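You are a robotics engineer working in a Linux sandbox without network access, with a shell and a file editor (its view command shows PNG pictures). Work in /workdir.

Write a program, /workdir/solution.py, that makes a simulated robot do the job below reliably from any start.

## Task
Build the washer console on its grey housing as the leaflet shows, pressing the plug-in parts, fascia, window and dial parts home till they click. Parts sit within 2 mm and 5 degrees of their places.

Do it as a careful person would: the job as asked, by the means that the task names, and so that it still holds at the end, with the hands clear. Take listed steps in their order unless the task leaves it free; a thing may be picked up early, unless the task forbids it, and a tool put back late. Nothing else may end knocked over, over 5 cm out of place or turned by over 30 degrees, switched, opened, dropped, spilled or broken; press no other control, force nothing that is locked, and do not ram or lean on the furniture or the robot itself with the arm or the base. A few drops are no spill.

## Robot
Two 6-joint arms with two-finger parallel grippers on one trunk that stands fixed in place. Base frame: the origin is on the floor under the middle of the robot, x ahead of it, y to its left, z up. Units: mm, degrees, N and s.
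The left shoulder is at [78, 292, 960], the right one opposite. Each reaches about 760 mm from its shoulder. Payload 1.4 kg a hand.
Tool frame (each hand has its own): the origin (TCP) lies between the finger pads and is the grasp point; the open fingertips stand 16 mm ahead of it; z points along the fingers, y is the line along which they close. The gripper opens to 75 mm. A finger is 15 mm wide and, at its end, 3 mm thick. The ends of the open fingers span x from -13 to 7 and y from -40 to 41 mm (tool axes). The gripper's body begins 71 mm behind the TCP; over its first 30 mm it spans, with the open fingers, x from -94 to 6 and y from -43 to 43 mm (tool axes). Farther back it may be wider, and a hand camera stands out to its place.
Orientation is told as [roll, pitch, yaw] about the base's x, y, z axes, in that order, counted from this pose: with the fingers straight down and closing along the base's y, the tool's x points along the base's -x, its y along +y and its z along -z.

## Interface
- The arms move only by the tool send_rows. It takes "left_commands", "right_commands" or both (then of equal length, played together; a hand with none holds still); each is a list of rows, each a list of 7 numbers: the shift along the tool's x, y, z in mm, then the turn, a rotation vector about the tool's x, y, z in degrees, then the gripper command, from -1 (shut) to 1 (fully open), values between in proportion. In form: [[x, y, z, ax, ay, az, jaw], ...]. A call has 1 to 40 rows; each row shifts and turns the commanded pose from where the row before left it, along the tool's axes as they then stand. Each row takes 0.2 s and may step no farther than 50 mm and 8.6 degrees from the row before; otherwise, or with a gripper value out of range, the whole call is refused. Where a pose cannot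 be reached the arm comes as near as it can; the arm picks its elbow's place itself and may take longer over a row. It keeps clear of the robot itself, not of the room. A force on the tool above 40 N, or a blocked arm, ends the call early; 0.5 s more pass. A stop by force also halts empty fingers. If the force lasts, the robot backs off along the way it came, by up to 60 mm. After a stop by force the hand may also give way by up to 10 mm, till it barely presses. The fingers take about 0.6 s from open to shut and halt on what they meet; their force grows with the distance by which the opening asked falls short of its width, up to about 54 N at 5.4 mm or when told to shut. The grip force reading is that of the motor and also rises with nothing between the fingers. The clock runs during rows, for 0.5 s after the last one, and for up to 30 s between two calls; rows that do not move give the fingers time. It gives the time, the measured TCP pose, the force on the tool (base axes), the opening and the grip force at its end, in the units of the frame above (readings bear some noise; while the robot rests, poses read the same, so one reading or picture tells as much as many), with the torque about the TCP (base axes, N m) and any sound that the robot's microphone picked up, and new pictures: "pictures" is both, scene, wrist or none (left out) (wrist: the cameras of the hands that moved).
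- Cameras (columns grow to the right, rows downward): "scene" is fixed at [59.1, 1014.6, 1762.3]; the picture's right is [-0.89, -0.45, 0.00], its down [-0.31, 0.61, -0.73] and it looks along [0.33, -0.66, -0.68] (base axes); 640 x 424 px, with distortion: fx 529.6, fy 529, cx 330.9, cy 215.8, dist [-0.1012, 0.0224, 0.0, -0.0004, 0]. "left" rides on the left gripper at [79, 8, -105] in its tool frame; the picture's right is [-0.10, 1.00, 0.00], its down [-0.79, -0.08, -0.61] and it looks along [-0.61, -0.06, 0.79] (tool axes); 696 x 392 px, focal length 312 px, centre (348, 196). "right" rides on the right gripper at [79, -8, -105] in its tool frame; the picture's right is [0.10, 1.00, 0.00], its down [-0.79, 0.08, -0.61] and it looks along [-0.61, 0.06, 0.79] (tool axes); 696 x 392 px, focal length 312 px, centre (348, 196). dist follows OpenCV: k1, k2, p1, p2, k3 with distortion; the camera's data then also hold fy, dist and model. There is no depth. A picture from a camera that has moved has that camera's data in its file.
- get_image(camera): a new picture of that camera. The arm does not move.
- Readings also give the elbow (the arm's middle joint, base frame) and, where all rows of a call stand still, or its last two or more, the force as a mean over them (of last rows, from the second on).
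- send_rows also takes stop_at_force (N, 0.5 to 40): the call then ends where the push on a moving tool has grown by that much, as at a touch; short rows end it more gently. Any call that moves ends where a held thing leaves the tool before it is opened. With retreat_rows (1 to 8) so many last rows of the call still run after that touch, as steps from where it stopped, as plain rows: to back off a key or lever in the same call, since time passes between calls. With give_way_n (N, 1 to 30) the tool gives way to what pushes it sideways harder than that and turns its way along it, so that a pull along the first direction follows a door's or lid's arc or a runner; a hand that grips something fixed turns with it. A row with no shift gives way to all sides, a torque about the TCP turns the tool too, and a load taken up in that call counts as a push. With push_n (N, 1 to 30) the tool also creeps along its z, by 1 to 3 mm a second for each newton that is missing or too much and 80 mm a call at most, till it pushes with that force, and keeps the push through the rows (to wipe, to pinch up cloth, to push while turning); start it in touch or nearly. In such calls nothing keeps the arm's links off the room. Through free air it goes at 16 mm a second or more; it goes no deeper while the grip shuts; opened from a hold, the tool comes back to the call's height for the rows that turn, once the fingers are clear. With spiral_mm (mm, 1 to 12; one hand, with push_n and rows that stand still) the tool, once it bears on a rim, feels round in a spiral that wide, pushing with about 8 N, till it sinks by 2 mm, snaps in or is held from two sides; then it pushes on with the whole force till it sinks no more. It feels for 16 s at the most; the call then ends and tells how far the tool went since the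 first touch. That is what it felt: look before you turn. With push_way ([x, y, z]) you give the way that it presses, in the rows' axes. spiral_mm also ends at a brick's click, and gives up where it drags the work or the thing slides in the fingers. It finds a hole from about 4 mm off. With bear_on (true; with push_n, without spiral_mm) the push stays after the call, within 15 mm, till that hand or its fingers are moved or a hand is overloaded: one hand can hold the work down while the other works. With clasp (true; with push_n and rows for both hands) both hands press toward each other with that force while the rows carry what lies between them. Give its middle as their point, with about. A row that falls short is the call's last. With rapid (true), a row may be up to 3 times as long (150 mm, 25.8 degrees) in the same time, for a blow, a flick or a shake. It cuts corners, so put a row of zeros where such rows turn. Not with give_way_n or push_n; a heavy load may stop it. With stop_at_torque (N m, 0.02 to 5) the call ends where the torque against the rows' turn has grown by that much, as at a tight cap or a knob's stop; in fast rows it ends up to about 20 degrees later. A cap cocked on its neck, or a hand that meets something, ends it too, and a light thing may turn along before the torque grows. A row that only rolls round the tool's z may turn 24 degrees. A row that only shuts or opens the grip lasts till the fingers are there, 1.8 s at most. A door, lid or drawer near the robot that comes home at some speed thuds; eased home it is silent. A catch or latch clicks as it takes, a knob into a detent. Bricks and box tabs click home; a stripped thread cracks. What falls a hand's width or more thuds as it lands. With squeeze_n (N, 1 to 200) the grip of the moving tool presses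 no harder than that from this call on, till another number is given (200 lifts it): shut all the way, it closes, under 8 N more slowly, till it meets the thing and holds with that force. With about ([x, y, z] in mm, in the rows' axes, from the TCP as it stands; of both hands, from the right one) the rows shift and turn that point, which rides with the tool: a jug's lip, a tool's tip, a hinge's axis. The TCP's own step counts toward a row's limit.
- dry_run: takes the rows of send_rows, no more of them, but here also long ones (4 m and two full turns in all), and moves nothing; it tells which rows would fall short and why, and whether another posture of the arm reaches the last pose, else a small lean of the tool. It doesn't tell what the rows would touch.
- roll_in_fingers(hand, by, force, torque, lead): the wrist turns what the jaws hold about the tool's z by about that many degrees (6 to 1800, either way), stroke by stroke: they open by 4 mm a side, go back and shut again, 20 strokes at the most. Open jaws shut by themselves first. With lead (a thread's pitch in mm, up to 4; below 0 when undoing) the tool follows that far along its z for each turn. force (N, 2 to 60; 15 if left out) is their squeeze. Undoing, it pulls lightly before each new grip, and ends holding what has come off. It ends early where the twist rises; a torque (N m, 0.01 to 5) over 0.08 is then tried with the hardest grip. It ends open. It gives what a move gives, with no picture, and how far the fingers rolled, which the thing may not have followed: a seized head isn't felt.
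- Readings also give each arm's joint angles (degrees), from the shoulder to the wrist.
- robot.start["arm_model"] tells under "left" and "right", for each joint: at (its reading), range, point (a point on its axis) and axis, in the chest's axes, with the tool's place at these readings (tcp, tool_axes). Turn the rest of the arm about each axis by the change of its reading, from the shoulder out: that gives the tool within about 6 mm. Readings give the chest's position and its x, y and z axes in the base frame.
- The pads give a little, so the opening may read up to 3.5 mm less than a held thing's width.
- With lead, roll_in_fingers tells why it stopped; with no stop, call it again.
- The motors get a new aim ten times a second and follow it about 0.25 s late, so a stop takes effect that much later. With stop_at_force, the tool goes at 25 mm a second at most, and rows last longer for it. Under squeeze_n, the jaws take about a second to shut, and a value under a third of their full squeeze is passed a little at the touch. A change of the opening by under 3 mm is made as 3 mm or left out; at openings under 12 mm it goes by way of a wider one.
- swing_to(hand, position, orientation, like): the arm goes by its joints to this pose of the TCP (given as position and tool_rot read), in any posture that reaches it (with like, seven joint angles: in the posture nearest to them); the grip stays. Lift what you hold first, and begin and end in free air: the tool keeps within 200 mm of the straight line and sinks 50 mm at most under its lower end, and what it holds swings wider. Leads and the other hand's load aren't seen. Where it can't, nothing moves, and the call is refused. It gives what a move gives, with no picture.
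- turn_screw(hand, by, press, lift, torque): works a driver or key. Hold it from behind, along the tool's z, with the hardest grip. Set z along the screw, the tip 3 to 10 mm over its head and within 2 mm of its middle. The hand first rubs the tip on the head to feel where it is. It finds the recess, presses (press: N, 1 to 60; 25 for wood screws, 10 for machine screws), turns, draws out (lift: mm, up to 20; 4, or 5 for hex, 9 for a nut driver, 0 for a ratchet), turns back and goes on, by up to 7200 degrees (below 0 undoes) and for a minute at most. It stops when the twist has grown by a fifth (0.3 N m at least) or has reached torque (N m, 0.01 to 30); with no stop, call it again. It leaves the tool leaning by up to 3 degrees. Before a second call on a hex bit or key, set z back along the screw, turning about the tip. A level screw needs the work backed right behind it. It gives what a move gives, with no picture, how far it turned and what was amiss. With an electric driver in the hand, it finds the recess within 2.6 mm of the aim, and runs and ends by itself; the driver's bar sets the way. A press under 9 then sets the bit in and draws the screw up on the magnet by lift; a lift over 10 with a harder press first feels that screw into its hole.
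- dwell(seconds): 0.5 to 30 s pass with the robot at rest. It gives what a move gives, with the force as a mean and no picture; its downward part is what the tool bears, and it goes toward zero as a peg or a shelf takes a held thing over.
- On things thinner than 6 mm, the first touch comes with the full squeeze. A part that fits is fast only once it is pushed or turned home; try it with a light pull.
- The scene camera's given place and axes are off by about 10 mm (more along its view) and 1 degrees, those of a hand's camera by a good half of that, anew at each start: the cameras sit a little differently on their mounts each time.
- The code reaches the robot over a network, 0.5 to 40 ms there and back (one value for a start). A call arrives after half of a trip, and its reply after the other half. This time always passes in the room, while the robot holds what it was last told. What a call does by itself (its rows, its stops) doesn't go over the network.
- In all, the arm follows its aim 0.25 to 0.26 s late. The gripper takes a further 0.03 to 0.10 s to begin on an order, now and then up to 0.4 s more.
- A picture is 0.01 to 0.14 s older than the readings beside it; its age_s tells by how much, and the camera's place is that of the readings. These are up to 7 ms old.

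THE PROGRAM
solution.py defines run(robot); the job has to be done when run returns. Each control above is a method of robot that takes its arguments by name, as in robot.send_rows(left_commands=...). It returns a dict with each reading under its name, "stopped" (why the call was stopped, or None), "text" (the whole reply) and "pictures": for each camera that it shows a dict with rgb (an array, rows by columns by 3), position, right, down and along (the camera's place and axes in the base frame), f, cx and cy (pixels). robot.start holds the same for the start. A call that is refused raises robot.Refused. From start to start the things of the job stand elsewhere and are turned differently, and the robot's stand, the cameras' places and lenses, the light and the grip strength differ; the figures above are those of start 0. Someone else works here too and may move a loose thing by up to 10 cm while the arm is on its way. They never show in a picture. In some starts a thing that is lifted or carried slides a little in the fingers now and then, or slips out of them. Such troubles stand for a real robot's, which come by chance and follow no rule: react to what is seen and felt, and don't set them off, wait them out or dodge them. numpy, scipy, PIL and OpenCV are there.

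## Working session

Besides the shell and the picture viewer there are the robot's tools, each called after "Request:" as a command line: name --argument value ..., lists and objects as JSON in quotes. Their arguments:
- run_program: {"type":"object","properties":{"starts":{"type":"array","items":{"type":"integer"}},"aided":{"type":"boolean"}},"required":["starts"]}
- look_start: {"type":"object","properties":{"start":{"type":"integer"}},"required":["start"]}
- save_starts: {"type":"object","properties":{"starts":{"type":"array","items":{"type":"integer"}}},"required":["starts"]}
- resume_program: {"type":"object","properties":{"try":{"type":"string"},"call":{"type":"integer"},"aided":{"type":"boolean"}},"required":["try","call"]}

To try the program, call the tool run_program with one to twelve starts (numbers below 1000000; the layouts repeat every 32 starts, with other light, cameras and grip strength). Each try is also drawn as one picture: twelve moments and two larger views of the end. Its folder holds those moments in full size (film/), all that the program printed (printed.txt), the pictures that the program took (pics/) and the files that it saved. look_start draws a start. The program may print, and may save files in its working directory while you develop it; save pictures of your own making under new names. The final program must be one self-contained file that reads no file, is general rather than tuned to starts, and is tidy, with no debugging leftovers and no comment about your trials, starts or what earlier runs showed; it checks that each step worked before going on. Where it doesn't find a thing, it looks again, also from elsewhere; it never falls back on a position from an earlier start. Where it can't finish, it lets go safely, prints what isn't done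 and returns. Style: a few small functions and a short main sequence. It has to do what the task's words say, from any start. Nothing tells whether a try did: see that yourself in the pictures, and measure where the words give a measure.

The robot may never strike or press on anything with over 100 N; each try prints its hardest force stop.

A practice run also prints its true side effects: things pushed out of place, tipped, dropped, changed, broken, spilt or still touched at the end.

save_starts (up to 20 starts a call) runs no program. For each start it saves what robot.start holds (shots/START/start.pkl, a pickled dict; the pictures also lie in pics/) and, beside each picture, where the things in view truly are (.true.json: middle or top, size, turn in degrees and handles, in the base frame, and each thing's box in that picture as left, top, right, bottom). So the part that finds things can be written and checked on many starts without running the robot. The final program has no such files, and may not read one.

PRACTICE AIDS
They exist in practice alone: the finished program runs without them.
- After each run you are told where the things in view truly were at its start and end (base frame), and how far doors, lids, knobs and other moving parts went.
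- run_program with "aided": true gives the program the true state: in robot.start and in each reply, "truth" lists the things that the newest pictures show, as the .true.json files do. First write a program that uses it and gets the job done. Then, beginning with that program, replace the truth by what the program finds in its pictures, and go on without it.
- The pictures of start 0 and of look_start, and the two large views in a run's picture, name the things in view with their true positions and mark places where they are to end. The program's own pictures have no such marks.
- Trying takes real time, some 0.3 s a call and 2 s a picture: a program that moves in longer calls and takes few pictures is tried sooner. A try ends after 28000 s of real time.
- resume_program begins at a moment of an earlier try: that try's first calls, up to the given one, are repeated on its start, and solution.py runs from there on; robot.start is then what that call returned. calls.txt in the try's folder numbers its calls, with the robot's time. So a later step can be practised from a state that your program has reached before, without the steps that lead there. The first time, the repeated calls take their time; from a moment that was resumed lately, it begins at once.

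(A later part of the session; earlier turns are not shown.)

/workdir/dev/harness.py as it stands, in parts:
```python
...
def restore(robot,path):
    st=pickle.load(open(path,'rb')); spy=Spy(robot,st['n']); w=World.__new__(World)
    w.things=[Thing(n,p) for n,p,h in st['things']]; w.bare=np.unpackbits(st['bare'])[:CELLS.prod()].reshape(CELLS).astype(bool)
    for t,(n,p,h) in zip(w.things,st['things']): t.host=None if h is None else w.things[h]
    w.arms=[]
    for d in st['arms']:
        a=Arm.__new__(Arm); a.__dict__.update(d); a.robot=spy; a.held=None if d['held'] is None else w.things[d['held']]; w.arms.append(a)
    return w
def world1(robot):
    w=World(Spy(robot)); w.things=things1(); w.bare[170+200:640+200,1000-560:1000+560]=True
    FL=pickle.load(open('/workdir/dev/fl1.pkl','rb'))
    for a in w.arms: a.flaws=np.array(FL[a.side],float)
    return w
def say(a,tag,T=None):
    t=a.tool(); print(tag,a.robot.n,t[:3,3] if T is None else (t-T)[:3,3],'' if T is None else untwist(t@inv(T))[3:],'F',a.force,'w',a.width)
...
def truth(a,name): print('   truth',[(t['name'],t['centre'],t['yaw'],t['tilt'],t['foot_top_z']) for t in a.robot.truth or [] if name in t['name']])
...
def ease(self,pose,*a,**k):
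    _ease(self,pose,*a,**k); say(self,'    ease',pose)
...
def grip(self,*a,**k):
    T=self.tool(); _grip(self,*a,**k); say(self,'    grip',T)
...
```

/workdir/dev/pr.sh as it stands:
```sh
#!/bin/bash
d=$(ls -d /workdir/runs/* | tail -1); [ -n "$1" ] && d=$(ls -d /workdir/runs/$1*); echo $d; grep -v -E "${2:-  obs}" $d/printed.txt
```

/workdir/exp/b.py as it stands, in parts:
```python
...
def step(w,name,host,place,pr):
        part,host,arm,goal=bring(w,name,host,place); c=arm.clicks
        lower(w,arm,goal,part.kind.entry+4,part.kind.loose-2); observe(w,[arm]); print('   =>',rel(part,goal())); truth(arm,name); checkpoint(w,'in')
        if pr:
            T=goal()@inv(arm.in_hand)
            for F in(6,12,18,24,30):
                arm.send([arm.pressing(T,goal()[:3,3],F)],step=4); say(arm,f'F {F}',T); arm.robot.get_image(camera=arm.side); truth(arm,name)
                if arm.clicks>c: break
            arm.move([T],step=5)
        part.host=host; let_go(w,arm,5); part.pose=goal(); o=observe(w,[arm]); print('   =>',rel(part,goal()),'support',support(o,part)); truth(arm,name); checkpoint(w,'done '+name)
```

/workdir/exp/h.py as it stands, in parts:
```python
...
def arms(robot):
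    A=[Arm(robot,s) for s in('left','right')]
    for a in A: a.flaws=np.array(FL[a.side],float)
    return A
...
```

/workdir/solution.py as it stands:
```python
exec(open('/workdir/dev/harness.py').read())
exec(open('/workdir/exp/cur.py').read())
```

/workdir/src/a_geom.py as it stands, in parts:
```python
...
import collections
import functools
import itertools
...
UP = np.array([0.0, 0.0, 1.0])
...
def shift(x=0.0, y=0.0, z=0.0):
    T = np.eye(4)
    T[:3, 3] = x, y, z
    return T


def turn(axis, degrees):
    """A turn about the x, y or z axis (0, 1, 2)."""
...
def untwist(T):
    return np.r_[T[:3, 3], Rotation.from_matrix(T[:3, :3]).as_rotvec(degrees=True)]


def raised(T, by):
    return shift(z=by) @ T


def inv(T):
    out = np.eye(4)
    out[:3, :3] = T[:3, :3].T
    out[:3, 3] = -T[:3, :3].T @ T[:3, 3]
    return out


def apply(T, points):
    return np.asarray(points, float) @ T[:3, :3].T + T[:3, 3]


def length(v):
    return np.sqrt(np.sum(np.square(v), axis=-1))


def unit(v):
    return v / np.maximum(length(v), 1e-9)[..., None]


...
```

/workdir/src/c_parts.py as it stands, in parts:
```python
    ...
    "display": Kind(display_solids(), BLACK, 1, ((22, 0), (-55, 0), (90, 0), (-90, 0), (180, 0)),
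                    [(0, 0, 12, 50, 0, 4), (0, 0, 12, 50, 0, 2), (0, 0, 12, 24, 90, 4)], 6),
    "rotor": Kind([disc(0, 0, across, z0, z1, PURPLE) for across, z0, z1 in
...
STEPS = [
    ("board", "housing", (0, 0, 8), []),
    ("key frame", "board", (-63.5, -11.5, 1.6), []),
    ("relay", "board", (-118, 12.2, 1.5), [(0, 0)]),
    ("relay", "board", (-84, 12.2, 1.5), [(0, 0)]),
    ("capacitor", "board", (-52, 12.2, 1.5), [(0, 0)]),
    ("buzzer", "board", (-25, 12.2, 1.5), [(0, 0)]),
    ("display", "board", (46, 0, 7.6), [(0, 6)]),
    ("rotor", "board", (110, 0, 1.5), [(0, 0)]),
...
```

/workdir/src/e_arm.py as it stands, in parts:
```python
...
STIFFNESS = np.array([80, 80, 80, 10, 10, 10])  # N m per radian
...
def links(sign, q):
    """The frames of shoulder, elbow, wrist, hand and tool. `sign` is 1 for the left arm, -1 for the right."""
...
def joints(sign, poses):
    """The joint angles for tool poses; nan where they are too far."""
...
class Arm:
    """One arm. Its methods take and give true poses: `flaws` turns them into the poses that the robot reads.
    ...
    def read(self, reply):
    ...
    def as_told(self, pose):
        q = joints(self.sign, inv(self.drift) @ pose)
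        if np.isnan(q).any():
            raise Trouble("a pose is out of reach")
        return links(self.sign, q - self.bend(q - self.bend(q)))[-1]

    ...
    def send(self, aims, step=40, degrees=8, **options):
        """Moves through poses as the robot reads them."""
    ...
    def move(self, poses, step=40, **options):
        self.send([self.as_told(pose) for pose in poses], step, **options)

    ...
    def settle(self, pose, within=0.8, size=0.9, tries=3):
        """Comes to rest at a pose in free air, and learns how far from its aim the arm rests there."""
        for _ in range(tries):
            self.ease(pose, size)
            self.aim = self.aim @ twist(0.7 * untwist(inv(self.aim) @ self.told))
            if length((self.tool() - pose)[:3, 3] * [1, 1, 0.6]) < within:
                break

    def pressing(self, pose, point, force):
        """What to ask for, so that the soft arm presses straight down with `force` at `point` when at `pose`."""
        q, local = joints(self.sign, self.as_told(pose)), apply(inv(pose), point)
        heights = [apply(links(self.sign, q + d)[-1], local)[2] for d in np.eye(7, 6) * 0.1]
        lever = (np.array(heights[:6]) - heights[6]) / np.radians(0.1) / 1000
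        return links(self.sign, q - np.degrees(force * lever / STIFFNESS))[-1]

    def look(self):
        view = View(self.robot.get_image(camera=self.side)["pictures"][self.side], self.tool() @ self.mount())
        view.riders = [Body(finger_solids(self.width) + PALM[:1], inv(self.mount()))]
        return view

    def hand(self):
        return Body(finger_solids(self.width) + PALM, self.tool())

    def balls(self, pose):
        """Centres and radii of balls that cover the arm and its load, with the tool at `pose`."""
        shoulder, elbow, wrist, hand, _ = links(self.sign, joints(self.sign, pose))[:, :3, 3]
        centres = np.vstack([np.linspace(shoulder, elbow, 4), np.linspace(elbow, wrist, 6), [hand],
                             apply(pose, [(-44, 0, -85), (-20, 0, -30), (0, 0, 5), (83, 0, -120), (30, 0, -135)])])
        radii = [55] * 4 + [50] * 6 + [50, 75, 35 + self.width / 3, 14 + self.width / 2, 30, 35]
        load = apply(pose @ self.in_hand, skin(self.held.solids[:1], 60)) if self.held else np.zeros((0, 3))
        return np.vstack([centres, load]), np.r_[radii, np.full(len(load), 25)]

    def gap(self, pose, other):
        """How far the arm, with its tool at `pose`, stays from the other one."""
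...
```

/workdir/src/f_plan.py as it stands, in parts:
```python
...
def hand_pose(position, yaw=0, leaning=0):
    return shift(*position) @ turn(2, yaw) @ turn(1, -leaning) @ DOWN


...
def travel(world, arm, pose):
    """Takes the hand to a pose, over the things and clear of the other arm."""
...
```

```bash
cd /workdir; dev/pr.sh "" "  obs|  ease|  grip|^back" | cut -c1-190 | head -70
```

```text
/workdir/runs/025_start1
==== (600, 130, 740) 25 [17.65 64.85 57.71 32.46 91.12  2.4 ]
F 12 off 81 dq [ 0.06  4.8   2.41  5.24  0.07 -0.14] 7 [-0.37 -0.21 -0.47] [ 0.1  -0.07  0.07] F [-1.5  0.5 13.3] w 0.0
F 15 off 99 dq [ 0.08  5.73  3.54  5.87  0.08 -0.06] 8 [-1.09  0.29 -1.02] [ 0.31  0.28 -0.  ] F [ 1.8  0.  16.2] w 0.0
F 18 off 117 dq [ 0.21  7.1   3.56  7.49  0.26 -0.04] 9 [-2.16  1.69 -2.21] [0.25 0.41 0.05] F [-1.5  0.4 17. ] w 0.0
F 21 off 133 dq [ 0.09  7.93  4.57  8.25  0.11 -0.08] 10 [-3.27  2.66 -4.24] [0.57 0.82 0.16] F [ 1.3 -1.1 20. ] w 0.0
   # 11 send_rows {'stopped': 'stopped in row 3 (left hand): the arm was blocked (hand on something outside); the commanded pose is now the measured one'}
F 24 off 163 dq [-0.05  9.86  4.9  11.29  0.14 -0.12] 11 [4.37 0.29 2.9 ] [-0.07 -1.24  0.2 ] F [-0.1  0.   1.8] w 0.0
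push_n 17 [ 1.07 -1.76 -1.57] [ 0.19  0.22 -0.24] F [-12.6   3.9  23.7] w 0.0
push_n 18 [ 1.25 -1.8  -1.93] [ 0.34  0.69 -0.21] F [-13.3   5.   28.7] w 0.0
push_n 19 [ 1.25 -1.81 -2.11] [ 0.4   0.88 -0.21] F [-13.7   4.5  27.9] w 0.0
==== (625, 120, 740) 40 [18.11 59.09 75.95  5.   92.    2.38]
F 12 off 108 dq [ 0.11  4.84  3.24  8.93 -0.06  0.  ] 36 [-0.57  0.17 -0.65] [0.19 0.25 0.02] F [ 0.3  0.5 13. ] w 0.0
   # 37 send_rows {'stopped': 'stopped in row 4 (left hand): the arm was blocked (hand on something outside); the commanded pose is now the measured one'}
F 15 off 144 dq [ 0.02  6.55  3.59 13.4  -0.15  0.01] 37 [ 6.15 -1.71  6.05] [-0.4  -1.83  0.07] F [-0.8  0.9  0.5] w 0.0
push_n 44 [ 2.92 -0.15 -0.67] [0.23 0.35 0.16] F [-21.9   7.   27.9] w 0.0
push_n 45 [ 2.99 -0.28 -0.83] [0.35 0.72 0.09] F [-21.9   6.5  28.5] w 0.0
push_n 46 [ 2.93 -0.25 -0.73] [0.35 0.72 0.1 ] F [-21.7   7.2  28.2] w 0.0
```

```bash
cd /workdir; cat > exp/cur.py <<'E'
def run(robot):
    w=world1(robot); arm=w.arms[0]; arm.grip(0,squeeze_n=30)
    def tr(f):
        try: f(); return True
        except Trouble as e: return False
    def reset(T):
        tr(lambda:arm.move([raised(T,8)],step=30)); arm.aim=arm.told; tr(lambda:arm.move([raised(T,20)],step=20)); 
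        for k in range(12):
            if arm.force[2]<3: break
            arm.aim=arm.told; tr(lambda:arm.send([raised(arm.told,20)],step=10))
        arm.aim=arm.told; arm.settle(raised(T,12),tries=4,within=2); arm.ease(T)
    def pressing(self, pose, point, f):
        q, local = joints(self.sign, self.as_told(pose)), apply(inv(pose), point)
        at=np.array([apply(links(self.sign, q + d)[-1], local) for d in np.eye(7, 6) * 0.1])
        J=(at[:6]-at[6])/np.radians(.1)/1000
        return links(self.sign, q + np.degrees(J@f / STIFFNESS))[-1]
    for P,ln in(((600,130,740),25),):
        T=hand_pose(P,-15,ln)@shift(z=-16); print('====',P,ln,joints(1,T)); travel(w,arm,raised(T,15)); arm.settle(raised(T,5)); arm.ease(T); out=unit(np.array([P[0]-60,P[1]-300,0.]))
        for mode in('give','push','side .15','side .3','fast'):
            print(mode); k=float(mode.split()[1]) if 'side' in mode else 0
            for F in range(18,36,4) if mode!='fast' else (30,):
                A=pressing(arm,T,np.array(P),F*(k*out-UP))
                opt=dict(give_way_n=30) if mode=='give' else dict(push_n=min(F,30),push_way=list(map(float,-arm.told[2,:3]))) if mode=='push' else {}
                ok=tr(lambda:arm.send([A],step=10 if mode!='fast' else 45,**opt)); say(arm,f'F {F} off {length(untwist(inv(arm.told)@A)[:3]):.0f} dq {joints(1,A)-arm.q}',T)
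                if not ok: break
            reset(T)
        arm.move([raised(T,20)])
E
```

```text
(no output)
```

Request:
run_program --starts '[1]' --aided true

```text
start 1: the program ran to its end; ended at 98 s after 51 calls; force stops 0; side effects: none; picture: runs/026_start1/film.png
truly, at the start (base frame, mm): console housing middle [410.0, 0.0, 749.0], turned -90.0 degrees; circuit board middle [315.0, 0.0, 763.0], turned -90.0 degrees; key frame middle [540.0, 266.0, 746.0], turned -105.0 degrees; red push key middle [243.0, -179.0, 755.0], turned 113.0 degrees; blue push key middle [218.0, -269.0, 755.0], turned -95.0 degrees; grey push key middle [586.0, 17.0, 755.0], turned -54.0 degrees; grey push key middle [207.0, 159.0, 755.0], turned 65.0 degrees; grey push key middle [255.0, 19.0, 755.0], turned -30.0 degrees; green push key middle [359.0, -21.0, 755.0], turned 96.0 degrees; light ring middle [534.0, -303.0, 751.0], turned 24.0 degrees; console fascia middle [490.0, -14.0, 756.0], turned -89.0 degrees; relay middle [611.0, 236.0, 747.0], turned -3.0 degrees; relay middle [321.0, 203.0, 747.0], turned -22.0 degrees; film capacitor middle [207.0, 57.0, 745.0], turned 56.0 degrees; buzzer middle [588.0, 78.0, 748.0], turned -117.0 degrees; time display middle [502.0, 404.0, 746.0], turned -48.0 degrees
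truly, at the end (base frame, mm): console housing middle [410.0, 0.0, 749.0], turned -90.0 degrees; circuit board middle [315.0, 0.0, 763.0], turned -90.0 degrees; key frame middle [540.0, 266.0, 746.0], turned -105.0 degrees; red push key middle [243.0, -179.0, 755.0], turned 113.0 degrees; blue push key middle [218.0, -269.0, 755.0], turned -95.0 degrees; grey push key middle [586.0, 17.0, 755.0], turned -54.0 degrees; grey push key middle [207.0, 159.0, 755.0], turned 65.0 degrees; grey push key middle [255.0, 19.0, 755.0], turned -30.0 degrees; green push key middle [359.0, -21.0, 755.0], turned 96.0 degrees; light ring middle [534.0, -303.0, 751.0], turned 24.0 degrees; console fascia middle [490.0, -14.0, 756.0], turned -89.0 degrees; relay middle [611.0, 236.0, 747.0], turned -3.0 degrees; relay middle [321.0, 203.0, 747.0], turned -22.0 degrees; film capacitor middle [207.0, 57.0, 745.0], turned 56.0 degrees; buzzer middle [588.0, 78.0, 748.0], turned -117.0 degrees; time display middle [502.0, 404.0, 746.0], turned -48.0 degrees
] [-0.07 -0.32 -0.04] F [ 0.7 -0.5 -0.4] w 0.0
side .15
F 18 off 99 dq [-0.05  6.81  2.76  4.05  0.18 -0.  ] 25 [-1.16  0.47 -1.35] [ 0.22  0.01 -0.05] F [-3.4  1.7 17.3] w 0.0
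F 22 off 120 dq [-0.17  8.05  3.86  4.55  0.11 -0.13] 26 [-1.21  0.86 -2.12] [0.37 0.16 0.1 ] F [-1.8  0.9 21.4] w 0.0
F 26 off 139 dq [-0.14  9.12  5.11  4.67  0.1  -0.13] 27 [-2.58  1.57 -4.05] [0.63 0.7  0.11] F [-2.7 -0.5 25.2] w 0.0
   # 28 send_rows {'stopped': 'stopped in row 3 (left hand): the arm was blocked (hand on something outside); the commanded pose is now the measured one'}
F 30 off 167 dq [-0.18 11.64  5.05  6.56  0.1  -0.09] 28 [0.88 0.76 2.52] [ 0.33 -0.54  0.1 ] F [-0.9 -1.   2.8] w 0.0
    ease 31 [0.42 0.77 1.48] [-0.38 -0.12  0.19] F [-1.   0.6 -0.1] w 0.0
    ease 32 [ 1.7  -0.12  3.48] [ 0.05 -0.57  0.25] F [ 0.6 -0.5  1.3] w 0.0
side .3
F 18 off 81 dq [-0.05  6.17  2.69  0.03  0.04 -0.09] 33 [ 0.65  0.39 -0.57] [ 0.25 -0.21  0.1 ] F [-3.4  0.9 17.4] w 0.0
F 22 off 98 dq [ 0.05  7.46  3.28 -0.    0.16 -0.02] 34 [ 0.26  0.45 -1.56] [ 0.28 -0.11  0.  ] F [-4.2  1.3 21.1] w 0.0
F 26 off 115 dq [-0.08  8.94  3.41  0.44 -0.01 -0.16] 35 [ 0.15  1.17 -2.65] [ 0.42 -0.27  0.22] F [-5.8  1.1 24.4] w 0.0
F 30 off 131 dq [-0.08 10.28  3.88  0.48  0.01 -0.09] 36 [-0.34  1.57 -3.73] [ 0.54 -0.2   0.16] F [-7.8  2.9 28.3] w 0.0
   # 37 send_rows {'stopped': 'stopped in row 2 (left hand): the arm was blocked (hand on something outside); the commanded pose is now the measured one'}
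F 34 off 156 dq [-0.04 12.23  4.7   0.25  0.21 -0.07] 37 [1.88 0.54 2.49] [ 0.27 -0.73  0.07] F [ 0.6 -1.   2.9] w 0.0
    ease 40 [ 2.58 -1.13  3.25] [-0.27 -0.36  0.18] F [-0.3  0.2 -1. ] w 0.0
    ease 41 [ 2.77 -1.53  5.43] [-0.33 -0.55  0.08] F [-0.6  0.  -0.1] w 0.0
    ease 42 [ 0.12  1.38 -0.26] [ 0.19 -0.08  0.05] F [-1.1  0.8 -0.2] w 0.0
    ease 43 [2.58 0.87 3.77] [ 0.04 -0.56  0.15] F [ 1.8 -0.4  0.7] w 0.0
fast
   # 44 send_rows {'stopped': 'stopped in row 5 (left hand): the arm was blocked (hand on something outside); the commanded pose is now the measured one'}
F 30 off 197 dq [-0.11 12.11  6.5  12.95  0.38 -0.12] 44 [1.94 0.48 2.27] [ 0.04 -0.56  0.1 ] F [-1.4  0.7  0.6] w 0.0
    ease 47 [ 0.41 -1.22  5.38] [-0.35 -0.02 -0.01] F [-0.2  0.3 -0.2] w 0.0
    ease 48 [ 1.39 -0.32  3.39] [-0.04 -0.21 -0.14] F [-0.1  0.3  0.4] w 0.0
    ease 49 [ 0.02 -0.32  1.12] [-0.07 -0.01  0.02] F [ 0.1 -0.1  0.8] w 0.0
    ease 50 [ 1.59 -1.42  2.98] [-0.07 -0.32 -0.04] F [-3.4  1.2  0.8] w 0.0
```

```bash
cd /workdir; dev/pr.sh "" "  obs|  ease|  grip|^back" | cut -c1-190 | head -70
```

```text
/workdir/runs/026_start1
==== (600, 130, 740) 25 [17.65 64.85 57.71 32.46 91.12  2.4 ]
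give
F 18 off 116 dq [ 0.1   7.04  3.76  7.04  0.25 -0.05] 8 [-3.04  1.86 -2.18] [0.34 0.69 0.06] F [ 0.8 -0.4 17.8] w 0.0
   # 9 send_rows {'stopped': 'stopped in row 3 (left hand): the arm was blocked (hand on something outside); the commanded pose is now the measured one'}
F 22 off 151 dq [ 0.01  8.97  4.92  9.8   0.33 -0.06] 9 [ 3.68 -0.26  3.61] [-0.16 -0.9   0.05] F [ 0.   0.3 -0.7] w 0.0
push
F 18 off 117 dq [0.09 6.34 4.87 6.83 0.19 0.03] 16 [-0.14  1.96 -3.21] [0.37 0.48 0.09] F [-3.7  1.1 24.5] w 0.0
F 22 off 137 dq [0.12 6.95 6.81 7.02 0.19 0.03] 17 [-3.67  3.35 -8.26] [0.86 1.76 0.09] F [-1.9  0.7 26.7] w 0.0
   # 18 send_rows {'stopped': 'stopped in row 1 (left hand): the arm was blocked (hand on something outside); the commanded pose is now the measured one'}
F 26 off 174 dq [ 0.02  9.71  7.52  9.49  0.22 -0.08] 18 [2.5  1.48 2.64] [0.34 0.08 0.2 ] F [-0.8  0.3  3.1] w 0.0
side .15
F 18 off 99 dq [-0.05  6.81  2.76  4.05  0.18 -0.  ] 25 [-1.16  0.47 -1.35] [ 0.22  0.01 -0.05] F [-3.4  1.7 17.3] w 0.0
F 22 off 120 dq [-0.17  8.05  3.86  4.55  0.11 -0.13] 26 [-1.21  0.86 -2.12] [0.37 0.16 0.1 ] F [-1.8  0.9 21.4] w 0.0
F 26 off 139 dq [-0.14  9.12  5.11  4.67  0.1  -0.13] 27 [-2.58  1.57 -4.05] [0.63 0.7  0.11] F [-2.7 -0.5 25.2] w 0.0
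   # 28 send_rows {'stopped': 'stopped in row 3 (left hand): the arm was blocked (hand on something outside); the commanded pose is now the measured one'}
F 30 off 167 dq [-0.18 11.64  5.05  6.56  0.1  -0.09] 28 [0.88 0.76 2.52] [ 0.33 -0.54  0.1 ] F [-0.9 -1.   2.8] w 0.0
side .3
F 18 off 81 dq [-0.05  6.17  2.69  0.03  0.04 -0.09] 33 [ 0.65  0.39 -0.57] [ 0.25 -0.21  0.1 ] F [-3.4  0.9 17.4] w 0.0
F 22 off 98 dq [ 0.05  7.46  3.28 -0.    0.16 -0.02] 34 [ 0.26  0.45 -1.56] [ 0.28 -0.11  0.  ] F [-4.2  1.3 21.1] w 0.0
F 26 off 115 dq [-0.08  8.94  3.41  0.44 -0.01 -0.16] 35 [ 0.15  1.17 -2.65] [ 0.42 -0.27  0.22] F [-5.8  1.1 24.4] w 0.0
F 30 off 131 dq [-0.08 10.28  3.88  0.48  0.01 -0.09] 36 [-0.34  1.57 -3.73] [ 0.54 -0.2   0.16] F [-7.8  2.9 28.3] w 0.0
   # 37 send_rows {'stopped': 'stopped in row 2 (left hand): the arm was blocked (hand on something outside); the commanded pose is now the measured one'}
F 34 off 156 dq [-0.04 12.23  4.7   0.25  0.21 -0.07] 37 [1.88 0.54 2.49] [ 0.27 -0.73  0.07] F [ 0.6 -1.   2.9] w 0.0
fast
   # 44 send_rows {'stopped': 'stopped in row 5 (left hand): the arm was blocked (hand on something outside); the commanded pose is now the measured one'}
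F 30 off 197 dq [-0.11 12.11  6.5  12.95  0.38 -0.12] 44 [1.94 0.48 2.27] [ 0.04 -0.56  0.1 ] F [-1.4  0.7  0.6] w 0.0
```

```bash
cd /workdir; python3 - <<'E'
p='/workdir/src/e_arm.py'; s=open(p).read()
a=s.index("    def pressing("); b=s.index("    def look(")
s=s[:a]+'''    def pressing(self, pose, point, force):
        """What to ask for, so that the soft arm at `pose` presses down on `point` with `force`.

        Where a plumb push would bend the arm too far, the push slants a little away from the shoulder.
        """
        q, local = joints(self.sign, self.as_told(pose)), apply(inv(pose), point)
        at = np.array([apply(links(self.sign, q + d)[-1], local) for d in np.eye(7, 6) * 0.1])
        lever, outward = (at[:6] - at[6]) / np.radians(100), turn(2, -self.sign * q[0])[:3, 0]
        for slant in np.linspace(0, 0.3, 7):
            aim = links(self.sign, q + np.degrees(force * lever @ (slant * outward - UP) / STIFFNESS))[-1]
            if length((aim - pose)[:3, 3]) < 95:
                break
        return aim

    def press(self, pose, point, forces=(8, 14, 19, 24, 28, 31)):
        """Presses harder and harder till something clicks, and lets up. Gives whether it clicked."""
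        clicks = self.clicks
        with contextlib.suppress(Trouble):
            for force in forces:
                if self.clicks == clicks:
                    self.send([self.pressing(pose, point, force)], step=7)
            self.move([pose], step=20)
        return self.clicks > clicks

'''+s[b:]
open(p,'w').write(s)
p='/workdir/src/a_geom.py'; s=open(p).read()
s=s.replace("import functools","import contextlib\nimport functools")
open(p,'w').write(s)
p='/workdir/src/c_parts.py'; s=open(p).read()
s=s.replace("[(0, 0, 12, 50, 0, 4), (0, 0, 12, 50, 0, 2), (0, 0, 12, 24, 90, 4)]","[(0, 0, 12, 50, 0, 4), (0, 0, 12, 50, 0, 2), (0, 0, 12, 24, 90, 4), (0, 0, 12, 24, 90, 2)]")
s=s.replace("(46, 0, 7.6)","(46, 0, 8.6)")
open(p,'w').write(s)
p='/workdir/exp/b.py'; s=open(p).read()
a=s.index("            for F in(6"); b=s.index("        part.host=host")
s=s[:a]+'''            print('PRESS',arm.press(T,goal()[:3,3])); arm.robot.get_image(camera=arm.side); truth(arm,name)
'''+s[b:]
open(p,'w').write(s)
p='/workdir/exp/cur.py'
open(p,'w').write('''exec(open('/workdir/exp/b.py').read())
def run(robot):
    w=restore(robot,'/workdir/runs/022_start1/cp_292.pkl'); w.bare[200+280:200+350,1000-130:1000+130]=False
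    for st in STEPS[6:11]: step(w,*st)
''')
E
cat >> dev/harness.py <<'E'
_pressing=Arm.pressing
def pressing(self,pose,point,force):
    say(self,f'    press {force}',pose); return _pressing(self,pose,point,force)
Arm.pressing=pressing
E
```

```text
(no output)
```

Request:
resume_program --try "022_start1" --call 292 --aided true

```text
start 1: the program ran to its end; ended at 780 s after 159 calls; force stops 0; side effects: none; picture: runs/027_start1/film.png
truly, at the start (base frame, mm): console housing middle [410.0, 0.0, 749.0], turned -90.0 degrees; circuit board middle [315.0, 0.0, 763.0], turned -90.0 degrees; key frame middle [540.0, 266.0, 746.0], turned -105.0 degrees; red push key middle [243.0, -179.0, 755.0], turned 113.0 degrees; blue push key middle [218.0, -269.0, 755.0], turned -95.0 degrees; grey push key middle [586.0, 17.0, 755.0], turned -54.0 degrees; grey push key middle [207.0, 159.0, 755.0], turned 65.0 degrees; grey push key middle [255.0, 19.0, 755.0], turned -30.0 degrees; green push key middle [359.0, -21.0, 755.0], turned 96.0 degrees; light ring middle [534.0, -303.0, 751.0], turned 24.0 degrees; console fascia middle [490.0, -14.0, 756.0], turned -89.0 degrees; relay middle [611.0, 236.0, 747.0], turned -3.0 degrees; relay middle [321.0, 203.0, 747.0], turned -22.0 degrees; film capacitor middle [207.0, 57.0, 745.0], turned 56.0 degrees; buzzer middle [588.0, 78.0, 748.0], turned -117.0 degrees; time display middle [502.0, 404.0, 746.0], turned -48.0 degrees
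truly, at the end (base frame, mm): console housing middle [407.0, 2.0, 749.0], turned -89.0 degrees; circuit board middle [407.0, 2.0, 759.0], turned -89.0 degrees; key frame middle [395.0, 66.0, 756.0], turned 91.0 degrees; red push key middle [394.0, 118.0, 768.0], turned 142.0 degrees; blue push key middle [394.0, 98.0, 768.0], turned -155.0 degrees; grey push key middle [586.0, 17.0, 755.0], turned -54.0 degrees; grey push key middle [207.0, 159.0, 755.0], turned 65.0 degrees; grey push key middle [255.0, 19.0, 755.0], turned -30.0 degrees; green push key middle [359.0, -21.0, 755.0], turned 96.0 degrees; light ring middle [409.0, -108.0, 761.0], turned 25.0 degrees; console fascia middle [490.0, -14.0, 756.0], turned -89.0 degrees; relay middle [418.0, 87.0, 761.0], turned 90.0 degrees; relay middle [418.0, 120.0, 761.0], turned 91.0 degrees; film capacitor middle [419.0, 55.0, 760.0], turned 91.0 degrees; buzzer middle [419.0, 27.0, 759.0], turned -85.0 degrees; time display middle [408.0, -44.0, 764.0], turned -90.0 degrees
6  1.33 -0.38 -0.41 -0.23] 0.4s
in hand [ 0.85 -0.12  0.75  0.73 -1.31  0.15] w 12.8
  obs 31 call 417 l drift [-0.34 -0.21 -0.15 -0.06 -0.14 -0.16] 0.3s
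    ease 418 [ 1.16 -1.1   2.07] [-0.11 -0.05 -0.04] F [-0.2  0.1  0. ] w 12.8
    ease 419 [-1.58 -0.59 -1.81] [ 0.11  0.51 -0.32] F [ 1.7 -0.1 -1.9] w 12.8
    ease 420 [ 1.46 -0.09  0.28] [-0.07 -0.19  0.17] F [ 0.5  1.  -0.7] w 12.8
  obs 32 call 421 l drift [ 0.48 -0.24  0.17 -0.07 -0.21 -0.02] 0.3s
hover [ 0.92 -0.32 14.94  0.25  0.09 -0.04]
CHECKPOINT hover red key 421
  obs 33 call 423 l drift [ 0.44 -0.41  0.13 -0.1  -0.09 -0.06] 0.3s
   => [-0.53 -0.09  1.65 -0.01  0.22  0.31]
   truth []
CHECKPOINT in 423
    grip 424 [-0.81 -0.12 -2.02] [-0.19 -0.12 -0.04] F [0.1 1.5 0.2] w 17.6
    ease 425 [-1.7  -0.18 -0.88] [-0.02  0.35  0.13] F [ 0.   0.2 -0.6] w 17.6
  obs 34 call 427 l drift [ 0.26 -0.47  0.23 -0.07 -0.16 -0.05] 0.3s
   => [-0.11 -0.15 -0.15  0.2  -0.15 -0.  ] support 0.4293224621747476
   truth []
CHECKPOINT done red key 427
MOVE blue key right 14 True leans 10.0 10.0 [394.07  96.89 754.96]
    grip 428 [-0.41  0.5  -0.01] [ 0.08  0.05 -0.4 ] F [ 1.  -0.4 -0.7] w 23.1
  obs 35 call 431 r drift [-0.79 -0.25 -0.35 -0.01 -0.04  0.03] 0.3s
    ease 432 [0.08 0.36 0.25] [-0.    0.18 -0.05] F [-0.6  0.   0.9] w 23.1
  obs 36 call 433 r drift [-0.43 -0.08 -0.46 -0.03 -0.02  0.05] 0.2s
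    ease 434 [ 0.48  0.43 -0.1 ] [-0.1  -0.12  0.14] F [-0.6  0.2  0.5] w 23.1
    grip 435 [-0.06  0.28 -0.  ] [ 0.1  -0.   -0.02] F [-0.2  0.1 -0.1] w 12.8
  obs 37 call 437 r drift [-0.98 -0.4  -0.49 -0.1  -0.01  0.09] 0.3s
in hand [ 0.28  0.12 -0.06 -0.53 -1.6   0.06] w 12.8
  obs 38 call 442 r drift [ 0.03 -0.77  0.85 -0.14 -0.34 -0.11] 0.6s
    ease 443 [ 1.5  -0.68  0.73] [ 0.04  0.09 -0.21] F [-0.1 -0.2  0.2] w 12.8
    ease 444 [-0.02 -0.61  0.83] [-0.   -0.05  0.07] F [-0.3 -0.9 -0.3] w 12.8
  obs 39 call 445 r drift [-0.3  -0.7   1.18 -0.17 -0.42 -0.04] 0.5s
hover [ 0.29  0.78 15.43  0.06 -0.04 -0.01]
CHECKPOINT hover blue key 445
  obs 40 call 447 r drift [-0.32 -0.42  1.09 -0.2  -0.43 -0.05] 0.5s
   => [ 0.79  0.51 -0.1   0.14 -0.05 -0.21]
   truth []
CHECKPOINT in 447
    grip 448 [-0.09  0.28  0.39] [0.09 0.05 0.02] F [-0.8  0.2  0.6] w 17.6
    ease 449 [-1.42 -1.34 -4.93] [-0.32  0.38 -0.12] F [-0.1  0.9  0.3] w 17.6
  obs 41 call 451 r drift [-0.45 -0.4   1.41 -0.15 -0.53  0.02] 0.6s
   => [ 0.36 -0.01 -0.02  0.03  0.45  0.  ] support 0.4277508199303793
   truth []
CHECKPOINT done blue key 451
```

```bash
cd /workdir; dev/pr.sh "" "  obs|  ease|  grip" | cut -c1-200| head -150
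```

```text
/workdir/runs/027_start1
MOVE display left 24 True leans 23.0 5.0 [407.61 -43.27 756.62]
in hand [-0.4   0.05  1.4  -0.05 -1.02 -0.03] w 23.1
hover [-1.27  0.14  8.47  0.07  0.17  0.11]
CHECKPOINT hover display 311
   => [ 2.38  0.15 -0.8   0.3  -0.8   0.09]
   truth [('time display', [407.0, -44.0, 766.0], -90.0, 1, [757.0, 774.0]), ('display window', [371.0, -296.0, 754.0], -102.0, 0, [750.0, 759.0])]
CHECKPOINT in 313
    press 8 313 [ 0.02 -1.98 -0.82] [-0.79 -0.31  0.09] F [0.7 0.5 0.2] w 23.1
    press 14 314 [-0.38 -1.89 -2.8 ] [-0.49  0.07  0.13] F [0.3 0.  6.2] w 23.1
    press 19 315 [-0.46 -1.77 -3.9 ] [-0.49  0.07  0.08] F [ 1.1 -0.5 11.9] w 23.1
   # 316 send_rows {'heard': 'snap'}
PRESS True
   truth [('time display', [407.0, -44.0, 764.0], -90.0, 1, [756.0, 772.0]), ('display window', [371.0, -296.0, 754.0], -102.0, 0, [750.0, 759.0])]
   => [ 0.13  0.01  0.14  0.   -0.14 -0.01] support 0.5842133969552815
   truth [('time display', [407.0, -44.0, 764.0], -90.0, 0, [756.0, 772.0]), ('display window', [371.0, -296.0, 754.0], -102.0, 0, [750.0, 759.0])]
CHECKPOINT done display 322
MOVE rotor right 25 False leans 23.0 47.0 [320.   172.76 743.39]
in hand [-0.77  0.09 -0.01  0.07 -1.37 -0.22] w 23.8
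stood [-0.88 -2.17 -1.74 -0.03 -0.86  0.93]
CHECKPOINT stood 346
MOVE rotor left 14 True leans 18.0 20.0 [ 407.98 -106.54  749.43]
in hand [ 1.43  0.02  0.73  0.17 -2.36  0.06] w 12.8
hover [-0.46 -3.13  6.35 -1.72  0.03  0.09]
CHECKPOINT hover rotor 365
   => [-0.37  0.79  4.18 -0.29 -0.05 -0.15]
   truth [('selector rotor', [410.0, -109.0, 776.0], 131.0, 2, [754.0, 799.0])]
CHECKPOINT in 367
    press 8 367 [ 0.87 -0.64  4.18] [ 0.23  0.19 -0.15] F [ 0.8 -1.9  3. ] w 12.8
   # 368 send_rows {'heard': 'snap'}
PRESS True
   truth [('selector rotor', [408.0, -109.0, 772.0], 132.0, 1, [750.0, 794.0])]
   => [ 0.36 -0.01 -0.07  0.05 -0.05 -0.01] support 0.31433409477299334
   truth [('selector rotor', [409.0, -109.0, 772.0], 132.0, 0, [751.0, 794.0])]
CHECKPOINT done rotor 374
MOVE light ring right 41 True leans 0.0 0.0 [ 408.   -108.62  749.56]
in hand [ 1.01 -0.    0.75  0.15 -0.62 -0.05] w 40.0
hover [ 0.23  0.47 20.93  0.08 -0.08 -0.03]
CHECKPOINT hover light ring 394
   => [ 0.89 -0.91  2.8   0.23 -0.1  -0.16]
   truth [('light ring', [409.0, -108.0, 761.0], 25.0, 0, [750.0, 773.0])]
CHECKPOINT in 396
   => [ 0.22  0.06  0.12 -0.05  0.18  0.  ] support 0.37334906662423945
   truth [('light ring', [409.0, -108.0, 761.0], 25.0, 0, [750.0, 772.0])]
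CHECKPOINT done light ring 400
MOVE red key left 14 True leans 5.0 5.0 [393.23 117.38 755.18]
in hand [ 0.85 -0.12  0.75  0.73 -1.31  0.15] w 12.8
hover [ 0.92 -0.32 14.94  0.25  0.09 -0.04]
CHECKPOINT hover red key 421
   => [-0.53 -0.09  1.65 -0.01  0.22  0.31]
   truth []
CHECKPOINT in 423
   => [-0.11 -0.15 -0.15  0.2  -0.15 -0.  ] support 0.4293224621747476
   truth []
CHECKPOINT done red key 427
MOVE blue key right 14 True leans 10.0 10.0 [394.07  96.89 754.96]
in hand [ 0.28  0.12 -0.06 -0.53 -1.6   0.06] w 12.8
hover [ 0.29  0.78 15.43  0.06 -0.04 -0.01]
CHECKPOINT hover blue key 445
   => [ 0.79  0.51 -0.1   0.14 -0.05 -0.21]
   truth []
CHECKPOINT in 447
   => [ 0.36 -0.01 -0.02  0.03  0.45  0.  ] support 0.4277508199303793
   truth []
CHECKPOINT done blue key 451
```

```bash
cd /workdir; cat > exp/cur.py <<'E'
exec(open('/workdir/exp/b.py').read())
def run(robot):
    w=restore(robot,'/workdir/runs/027_start1/cp_451.pkl')
    for st in STEPS[11:]: step(w,*st)
E
```

```text
(no output)
```

Request:
resume_program --try "027_start1" --call 451 --aided true

```text
start 1: the program ran to its end; ended at 1227 s after 277 calls; force stops 0; side effects: none; picture: runs/028_start1/film.png
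truly, at the start (base frame, mm): console housing middle [410.0, 0.0, 749.0], turned -90.0 degrees; circuit board middle [315.0, 0.0, 763.0], turned -90.0 degrees; key frame middle [540.0, 266.0, 746.0], turned -105.0 degrees; red push key middle [243.0, -179.0, 755.0], turned 113.0 degrees; blue push key middle [218.0, -269.0, 755.0], turned -95.0 degrees; grey push key middle [586.0, 17.0, 755.0], turned -54.0 degrees; grey push key middle [207.0, 159.0, 755.0], turned 65.0 degrees; grey push key middle [255.0, 19.0, 755.0], turned -30.0 degrees; green push key middle [359.0, -21.0, 755.0], turned 96.0 degrees; light ring middle [534.0, -303.0, 751.0], turned 24.0 degrees; console fascia middle [490.0, -14.0, 756.0], turned -89.0 degrees; relay middle [611.0, 236.0, 747.0], turned -3.0 degrees; relay middle [321.0, 203.0, 747.0], turned -22.0 degrees; film capacitor middle [207.0, 57.0, 745.0], turned 56.0 degrees; buzzer middle [588.0, 78.0, 748.0], turned -117.0 degrees; time display middle [502.0, 404.0, 746.0], turned -48.0 degrees
truly, at the end (base frame, mm): console housing middle [407.0, 3.0, 749.0], turned -89.0 degrees; circuit board middle [408.0, 3.0, 759.0], turned -89.0 degrees; key frame middle [395.0, 67.0, 756.0], turned 91.0 degrees; red push key middle [395.0, 119.0, 768.0], turned 143.0 degrees; blue push key middle [395.0, 98.0, 768.0], turned -154.0 degrees; grey push key middle [405.0, 26.0, 769.0], turned 37.0 degrees; grey push key middle [396.0, 56.0, 768.0], turned 9.0 degrees; grey push key middle [395.0, 77.0, 768.0], turned -165.0 degrees; green push key middle [396.0, 15.0, 768.0], turned 100.0 degrees; light ring middle [410.0, -107.0, 762.0], turned 25.0 degrees; console fascia middle [407.0, 3.0, 762.0], turned -89.0 degrees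; relay middle [419.0, 88.0, 761.0], turned 90.0 degrees; film capacitor middle [419.0, 56.0, 761.0], turned 91.0 degrees; buzzer middle [420.0, 29.0, 759.0], turned -85.0 degrees; time display middle [408.0, -43.0, 765.0], turned -90.0 degrees; selector rotor middle [409.0, -107.0, 773.0], turned 132.0 degrees
22 -2.06] [-0.08  0.04 -0.02] F [-0.6 -0.2  0. ] w 37.6
    ease 696 [-0.98  0.51 -2.18] [ 0.1   0.18 -0.03] F [-0.1  0.5  0.4] w 37.6
  obs 62 call 698 r drift [ 0.44  0.42  0.66 -0.01  0.01  0.  ] 0.0s
stood [-0.05  1.63  0.05  0.28  0.07  0.11]
CHECKPOINT stood 698
MOVE cap right 29 True leans 0.0 0.0 [ 409.3  -106.9   799.78]
    grip 699 [-0.1   0.03 -0.19] [-0.   -0.    0.06] F [-0.7  0.8 -0.8] w 37.6
  obs 63 call 702 r drift [-0.46  0.22 -0.31  0.14 -0.22 -0.06] 0.3s
    ease 703 [ 0.3  -0.25  1.76] [ 0.05 -0.11 -0.06] F [-0.8  0.1  0.9] w 37.6
  obs 64 call 704 r drift [-0.25  0.21 -0.2   0.15 -0.26 -0.05] 0.2s
    ease 705 [ 0.45  0.86 -1.43] [-0.   -0.16  0.02] F [0.6 0.9 0.6] w 37.6
    ease 706 [-0.32 -0.15 -0.58] [-0.    0.34  0.03] F [-0.6 -0.3  1.7] w 37.6
    grip 707 [0.31 0.08 0.87] [ 0.   0.1 -0.1] F [ 0.8  0.6 -0.3] w 28.6
  obs 65 call 709 r drift [-0.47  0.33 -0.04  0.26 -0.28 -0.05] 0.3s
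in hand [-0.58 -0.03  0.13  0.42 -0.22 -0.08] w 28.6
  obs 66 call 712 r drift [-1.98  0.07  0.31  0.01 -0.07 -0.23] 0.7s
    ease 713 [ 0.44  0.36 -0.44] [ 0.1  -0.3  -0.02] F [ 0.3  0.3 -1.2] w 28.6
  obs 67 call 714 r drift [-0.78  0.07  1.04 -0.06 -0.02 -0.04] 0.7s
hover [ 0.73 -4.86  7.6  -2.59 -0.3  -0.23]
CHECKPOINT hover cap 714
  obs 68 call 716 r drift [-0.65  0.02  1.   -0.14  0.06 -0.03] 0.8s
   => [ 0.21 -2.21  2.57 -0.16 -0.14 -0.06]
   truth [('film capacitor', [419.0, 56.0, 760.0], 91.0, 0, [751.0, 770.0])]
CHECKPOINT in 716
    press 8 716 [ 1.25 -1.77  2.55] [-0.07 -0.2  -0.06] F [ 0.9 -0.3  1.4] w 28.6
    press 14 717 [ 0.16 -1.28  0.57] [-0.02 -0.07 -0.3 ] F [-0.5 -0.4  7.7] w 28.6
    press 19 718 [ 0.18 -1.37 -0.03] [-0.21  0.06 -0.2 ] F [ 0.1  0.3 14.5] w 28.6
    press 24 719 [-0.08 -1.55 -0.62] [-0.26  0.14 -0.03] F [ 0.5 -0.2 19.7] w 28.6
    press 28 720 [-0.44 -1.78 -1.31] [-0.26  0.14 -0.15] F [-0.1  0.2 24.8] w 28.6
    press 31 721 [-2.2  -2.86 -3.8 ] [-0.51  0.56 -0.06] F [-1.6 -1.2 27.2] w 28.6
   # 722 send_rows {'heard': 'snap, snap'}
PRESS True
   truth [('film capacitor', [419.0, 56.0, 761.0], 91.0, 1, [751.0, 771.0])]
    grip 725 [-0.13 -0.03 -0.6 ] [-0.1   0.17 -0.05] F [-0.2 -0.7 -0.8] w 33.7
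    ease 726 [-1.11 -0.67 -2.93] [-0.47  0.42  0.01] F [ 0.4 -0.6  0.3] w 33.7
  obs 69 call 728 r drift [-0.66 -0.14  1.09 -0.05  0.    0.  ] 0.7s
   => [-0.09  0.25  0.27 -0.11 -0.   -0.  ] support 0.32735112532437866
   truth [('film capacitor', [419.0, 56.0, 761.0], 91.0, 1, [751.0, 771.0])]
CHECKPOINT done cap 728
```

```bash
cd /workdir; dev/pr.sh "" "  obs|  ease|  grip|truth ..$" | cut -c1-200| head -150
```

```text
/workdir/runs/028_start1
MOVE grey key left 14 True leans 1.0 0.0 [394.3   76.86 755.63]
in hand [-0.28  0.    0.06 -0.09 -0.07  0.1 ] w 12.8
hover [ 0.68  0.81 15.2  -0.39  0.22 -0.08]
CHECKPOINT hover grey key 470
   => [-0.36  0.98  2.17  0.13 -0.09 -0.27]
CHECKPOINT in 472
   => [-0.22  0.21  0.23 -0.32 -0.22  0.01] support 0.3455039869807501
CHECKPOINT done grey key 476
MOVE grey key left 14 True leans 1.0 0.0 [395.08  55.56 755.16]
in hand [-0.23 -0.12 -0.45  0.47 -2.45 -0.24] w 12.8
hover [ 0.29  0.52 14.92 -0.44  0.09 -0.03]
CHECKPOINT hover grey key 492
   => [-0.55  0.4   1.38 -0.23  0.   -0.13]
CHECKPOINT in 494
   => [-0.15  0.15  0.16 -0.2  -0.16  0.01] support 0.36005138266690445
CHECKPOINT done grey key 498
MOVE grey key left 14 True leans 30.0 30.0 [395.31  34.57 755.03]
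in hand [-0.26 -0.16  0.55  0.42 -4.19 -0.12] w 12.8
hover [-0.16  0.34 15.01 -0.01  0.13  0.08]
CHECKPOINT hover grey key 517
   => [-1.18  1.49  6.29  0.6   0.14  0.37]
CHECKPOINT in 519
   => [ 0.01 -0.03 -0.08  0.03  0.    0.  ] support 0.10458956801499202
CHECKPOINT done grey key 523
MOVE green key left 14 True leans 1.0 0.0 [395.23  14.25 755.56]
in hand [ 0.28 -0.01 -0.38  0.25 -1.03 -0.26] w 12.8
hover [ 0.7   1.75 12.64 -0.12 -0.07 -0.3 ]
CHECKPOINT hover green key 540
   => [ 0.05  1.47  0.03  0.05  0.13 -0.07]
CHECKPOINT in 542
   => [ 0.14  0.32  0.37 -0.4   0.05 -0.01] support 0.44762793553982744
CHECKPOINT done green key 546
MOVE fascia right 60 True leans 15.0 15.0 [405.48   2.26 743.41]
in hand [ 1.16  0.01  1.19 -0.57  0.12  0.24] w 59.8
hover [ 2.67  0.6  12.61  0.49 -0.38 -0.02]
CHECKPOINT hover fascia 565
   => [-0.27  2.14  9.35  0.32 -0.26 -0.15]
   truth [('console fascia', [408.0, 3.0, 769.0], -89.0, 1, [751.0, 786.0])]
CHECKPOINT in 567
    press 8 567 [1.97 0.43 9.35] [-0.25 -0.32 -0.15] F [ 0.5 -0.8  4.1] w 59.8
    press 14 568 [ 1.   -0.2   7.29] [-0.25 -0.23  0.12] F [-1.7 -2.3  8.6] w 59.8
    press 19 569 [ 0.48 -0.65  6.91] [-0.25 -0.23  0.15] F [-0.6 -1.9 15.1] w 59.8
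    press 24 570 [ 0.07 -0.73  5.83] [-0.15 -0.23  0.19] F [-0.1 -0.2 20.3] w 59.8
    press 28 571 [-1.22 -2.1  -3.77] [-0.15  0.72  0.29] F [ 1.2  0.5 20.3] w 59.2
    press 31 572 [-0.56 -1.07 -3.56] [0.25 0.43 0.24] F [-1.1 -0.8 24.9] w 59.6
PRESS False
   truth [('console fascia', [406.0, 2.0, 763.0], -89.0, 0, [747.0, 780.0])]
   => [-0.18  0.54  1.2  -0.01  0.05 -0.02] support 0.7435879466367306
   truth [('console fascia', [406.0, 2.0, 762.0], -89.0, 0, [745.0, 779.0])]
CHECKPOINT done fascia 579
MOVE window right 34 True leans 0.0 0.0 [407.24 -43.28 774.8 ]
in hand [-0.08  0.02  0.1  -0.03 -0.76 -0.32] w 33.0
hover [ 2.1   1.62  7.49 -0.04  0.03 -0.27]
CHECKPOINT hover window 599
   => [ 0.8  -0.56  2.56  0.14  1.35  0.1 ]
CHECKPOINT in 601
    press 8 601 [-0.6  -1.27  2.6 ] [ 1.35 -0.13  0.1 ] F [ 0.  -0.5  2.1] w 33.0
    press 14 602 [-1.15 -0.41  1.25] [ 0.66  0.48 -0.08] F [ 0.  -1.2  8.7] w 33.0
    press 19 603 [-1.31 -0.51 -0.34] [ 0.57  0.58 -0.17] F [-1.4 -2.  14.4] w 33.0
   # 604 send_rows {'heard': 'snap'}
PRESS True
   => [ 0.01 -0.2   0.08  0.    0.02 -0.  ] support 0.3434604208202578
CHECKPOINT done window 610
MOVE bezel right 45 True leans 19.0 20.0 [ 408.16 -108.53  773.58]
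in hand [ 1.71  0.02 -2.57 -0.21 -3.18  0.1 ] w 42.9
hover [-0.48  1.04 10.97  1.15  0.02  0.12]
CHECKPOINT hover bezel 629
   => [-1.14  0.44 12.41  2.62  0.2  -0.66]
CHECKPOINT in 631
    press 8 631 [ 0.81  0.58 12.79] [-2.15 -1.51 -0.66] F [ 0.8 -1.7  4.9] w 42.9
    press 14 632 [ 1.51 -0.2  10.45] [-0.35 -0.09  0.03] F [-0.3 -1.2 11.5] w 42.9
    press 19 633 [ 1.44 -0.6   9.36] [-0.31  0.03  0.07] F [ 0.1 -1.8 18.7] w 42.9
    press 24 634 [ 1.46 -1.01  8.28] [-0.44 -0.15  0.02] F [-1.2 -0.8 24.7] w 42.9
    press 28 635 [ 1.53 -1.5   7.59] [-0.65 -0.17  0.02] F [-0.2 -1.1 28.2] w 42.9
    press 31 636 [ 4.85 -2.5   7.25] [-0.34 -0.5  -0.75] F [-8.6 -4.4 30.6] w 43.1
PRESS False
   => [-0.15  0.33  0.17 -0.01 -0.05 -0.01] support 0.22181746287182605
CHECKPOINT done bezel 643
MOVE knob right 34 True leans 0.0 0.0 [ 409.3  -107.27  782.55]
in hand [-0.95 -0.02 -0.21  0.01  0.77 -0.02] w 32.8
hover [ 0.35  0.12 14.53  0.52  0.09 -0.02]
CHECKPOINT hover knob 662
   => [ 0.73 -0.22  3.08 -0.39 -0.01  0.1 ]
CHECKPOINT in 664
    press 8 664 [0.66 0.3  3.08] [-0.33 -0.21  0.1 ] F [0.4 0.3 2.3] w 32.8
    press 14 665 [-0.4   0.99  1.59] [-0.04  0.07  0.19] F [-0.3 -0.7  7.8] w 32.8
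    press 19 666 [-0.95  0.92  0.81] [0.1  0.04 0.25] F [ 0.5 -0.5 16.3] w 32.8
    press 24 667 [-1.13  0.86  0.21] [0.   0.21 0.16] F [-0.9 -0.1 18.7] w 32.8
    press 28 668 [-1.5   0.98 -0.49] [0.04 0.34 0.15] F [-0.7 -0.4 22.9] w 32.6
    press 31 669 [-3.36 -0.18 -2.38] [-0.21  0.77  0.19] F [-0.8 -1.5 27.4] w 32.6
PRESS False
   => [0.09 0.18 0.34 0.12 0.06 0.  ] support 0.45568393020126774
CHECKPOINT done knob 676
MOVE cap right 29 False leans 30.0 30.0 [ 500. -300.  740.]
in hand [ 0.01  0.34 -0.23 -0.25 -0.82 -0.23] w 28.6
stood [-0.05  1.63  0.05  0.28  0.07  0.11]
CHECKPOINT stood 698
MOVE cap right 29 True leans 0.0 0.0 [ 409.3  -106.9   799.78]
in hand [-0.58 -0.03  0.13  0.42 -0.22 -0.08] w 28.6
hover [ 0.73 -4.86  7.6  -2.59 -0.3  -0.23]
CHECKPOINT hover cap 714
   => [ 0.21 -2.21  2.57 -0.16 -0.14 -0.06]
   truth [('film capacitor', [419.0, 56.0, 760.0], 91.0, 0, [751.0, 770.0])]
CHECKPOINT in 716
    press 8 716 [ 1.25 -1.77  2.55] [-0.07 -0.2  -0.06] F [ 0.9 -0.3  1.4] w 28.6
    press 14 717 [ 0.16 -1.28  0.57] [-0.02 -0.07 -0.3 ] F [-0.5 -0.4  7.7] w 28.6
    press 19 718 [ 0.18 -1.37 -0.03] [-0.21  0.06 -0.2 ] F [ 0.1  0.3 14.5] w 28.6
    press 24 719 [-0.08 -1.55 -0.62] [-0.26  0.14 -0.03] F [ 0.5 -0.2 19.7] w 28.6
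    press 28 720 [-0.44 -1.78 -1.31] [-0.26  0.14 -0.15] F [-0.1  0.2 24.8] w 28.6
    press 31 721 [-2.2  -2.86 -3.8 ] [-0.51  0.56 -0.06] F [-1.6 -1.2 27.2] w 28.6
   # 722 send_rows {'heard': 'snap, snap'}
PRESS True
   truth [('film capacitor', [419.0, 56.0, 761.0], 91.0, 1, [751.0, 771.0])]
   => [-0.09  0.25  0.27 -0.11 -0.   -0.  ] support 0.32735112532437866
   truth [('film capacitor', [419.0, 56.0, 761.0], 91.0, 1, [751.0, 771.0])]
CHECKPOINT done cap 728
```

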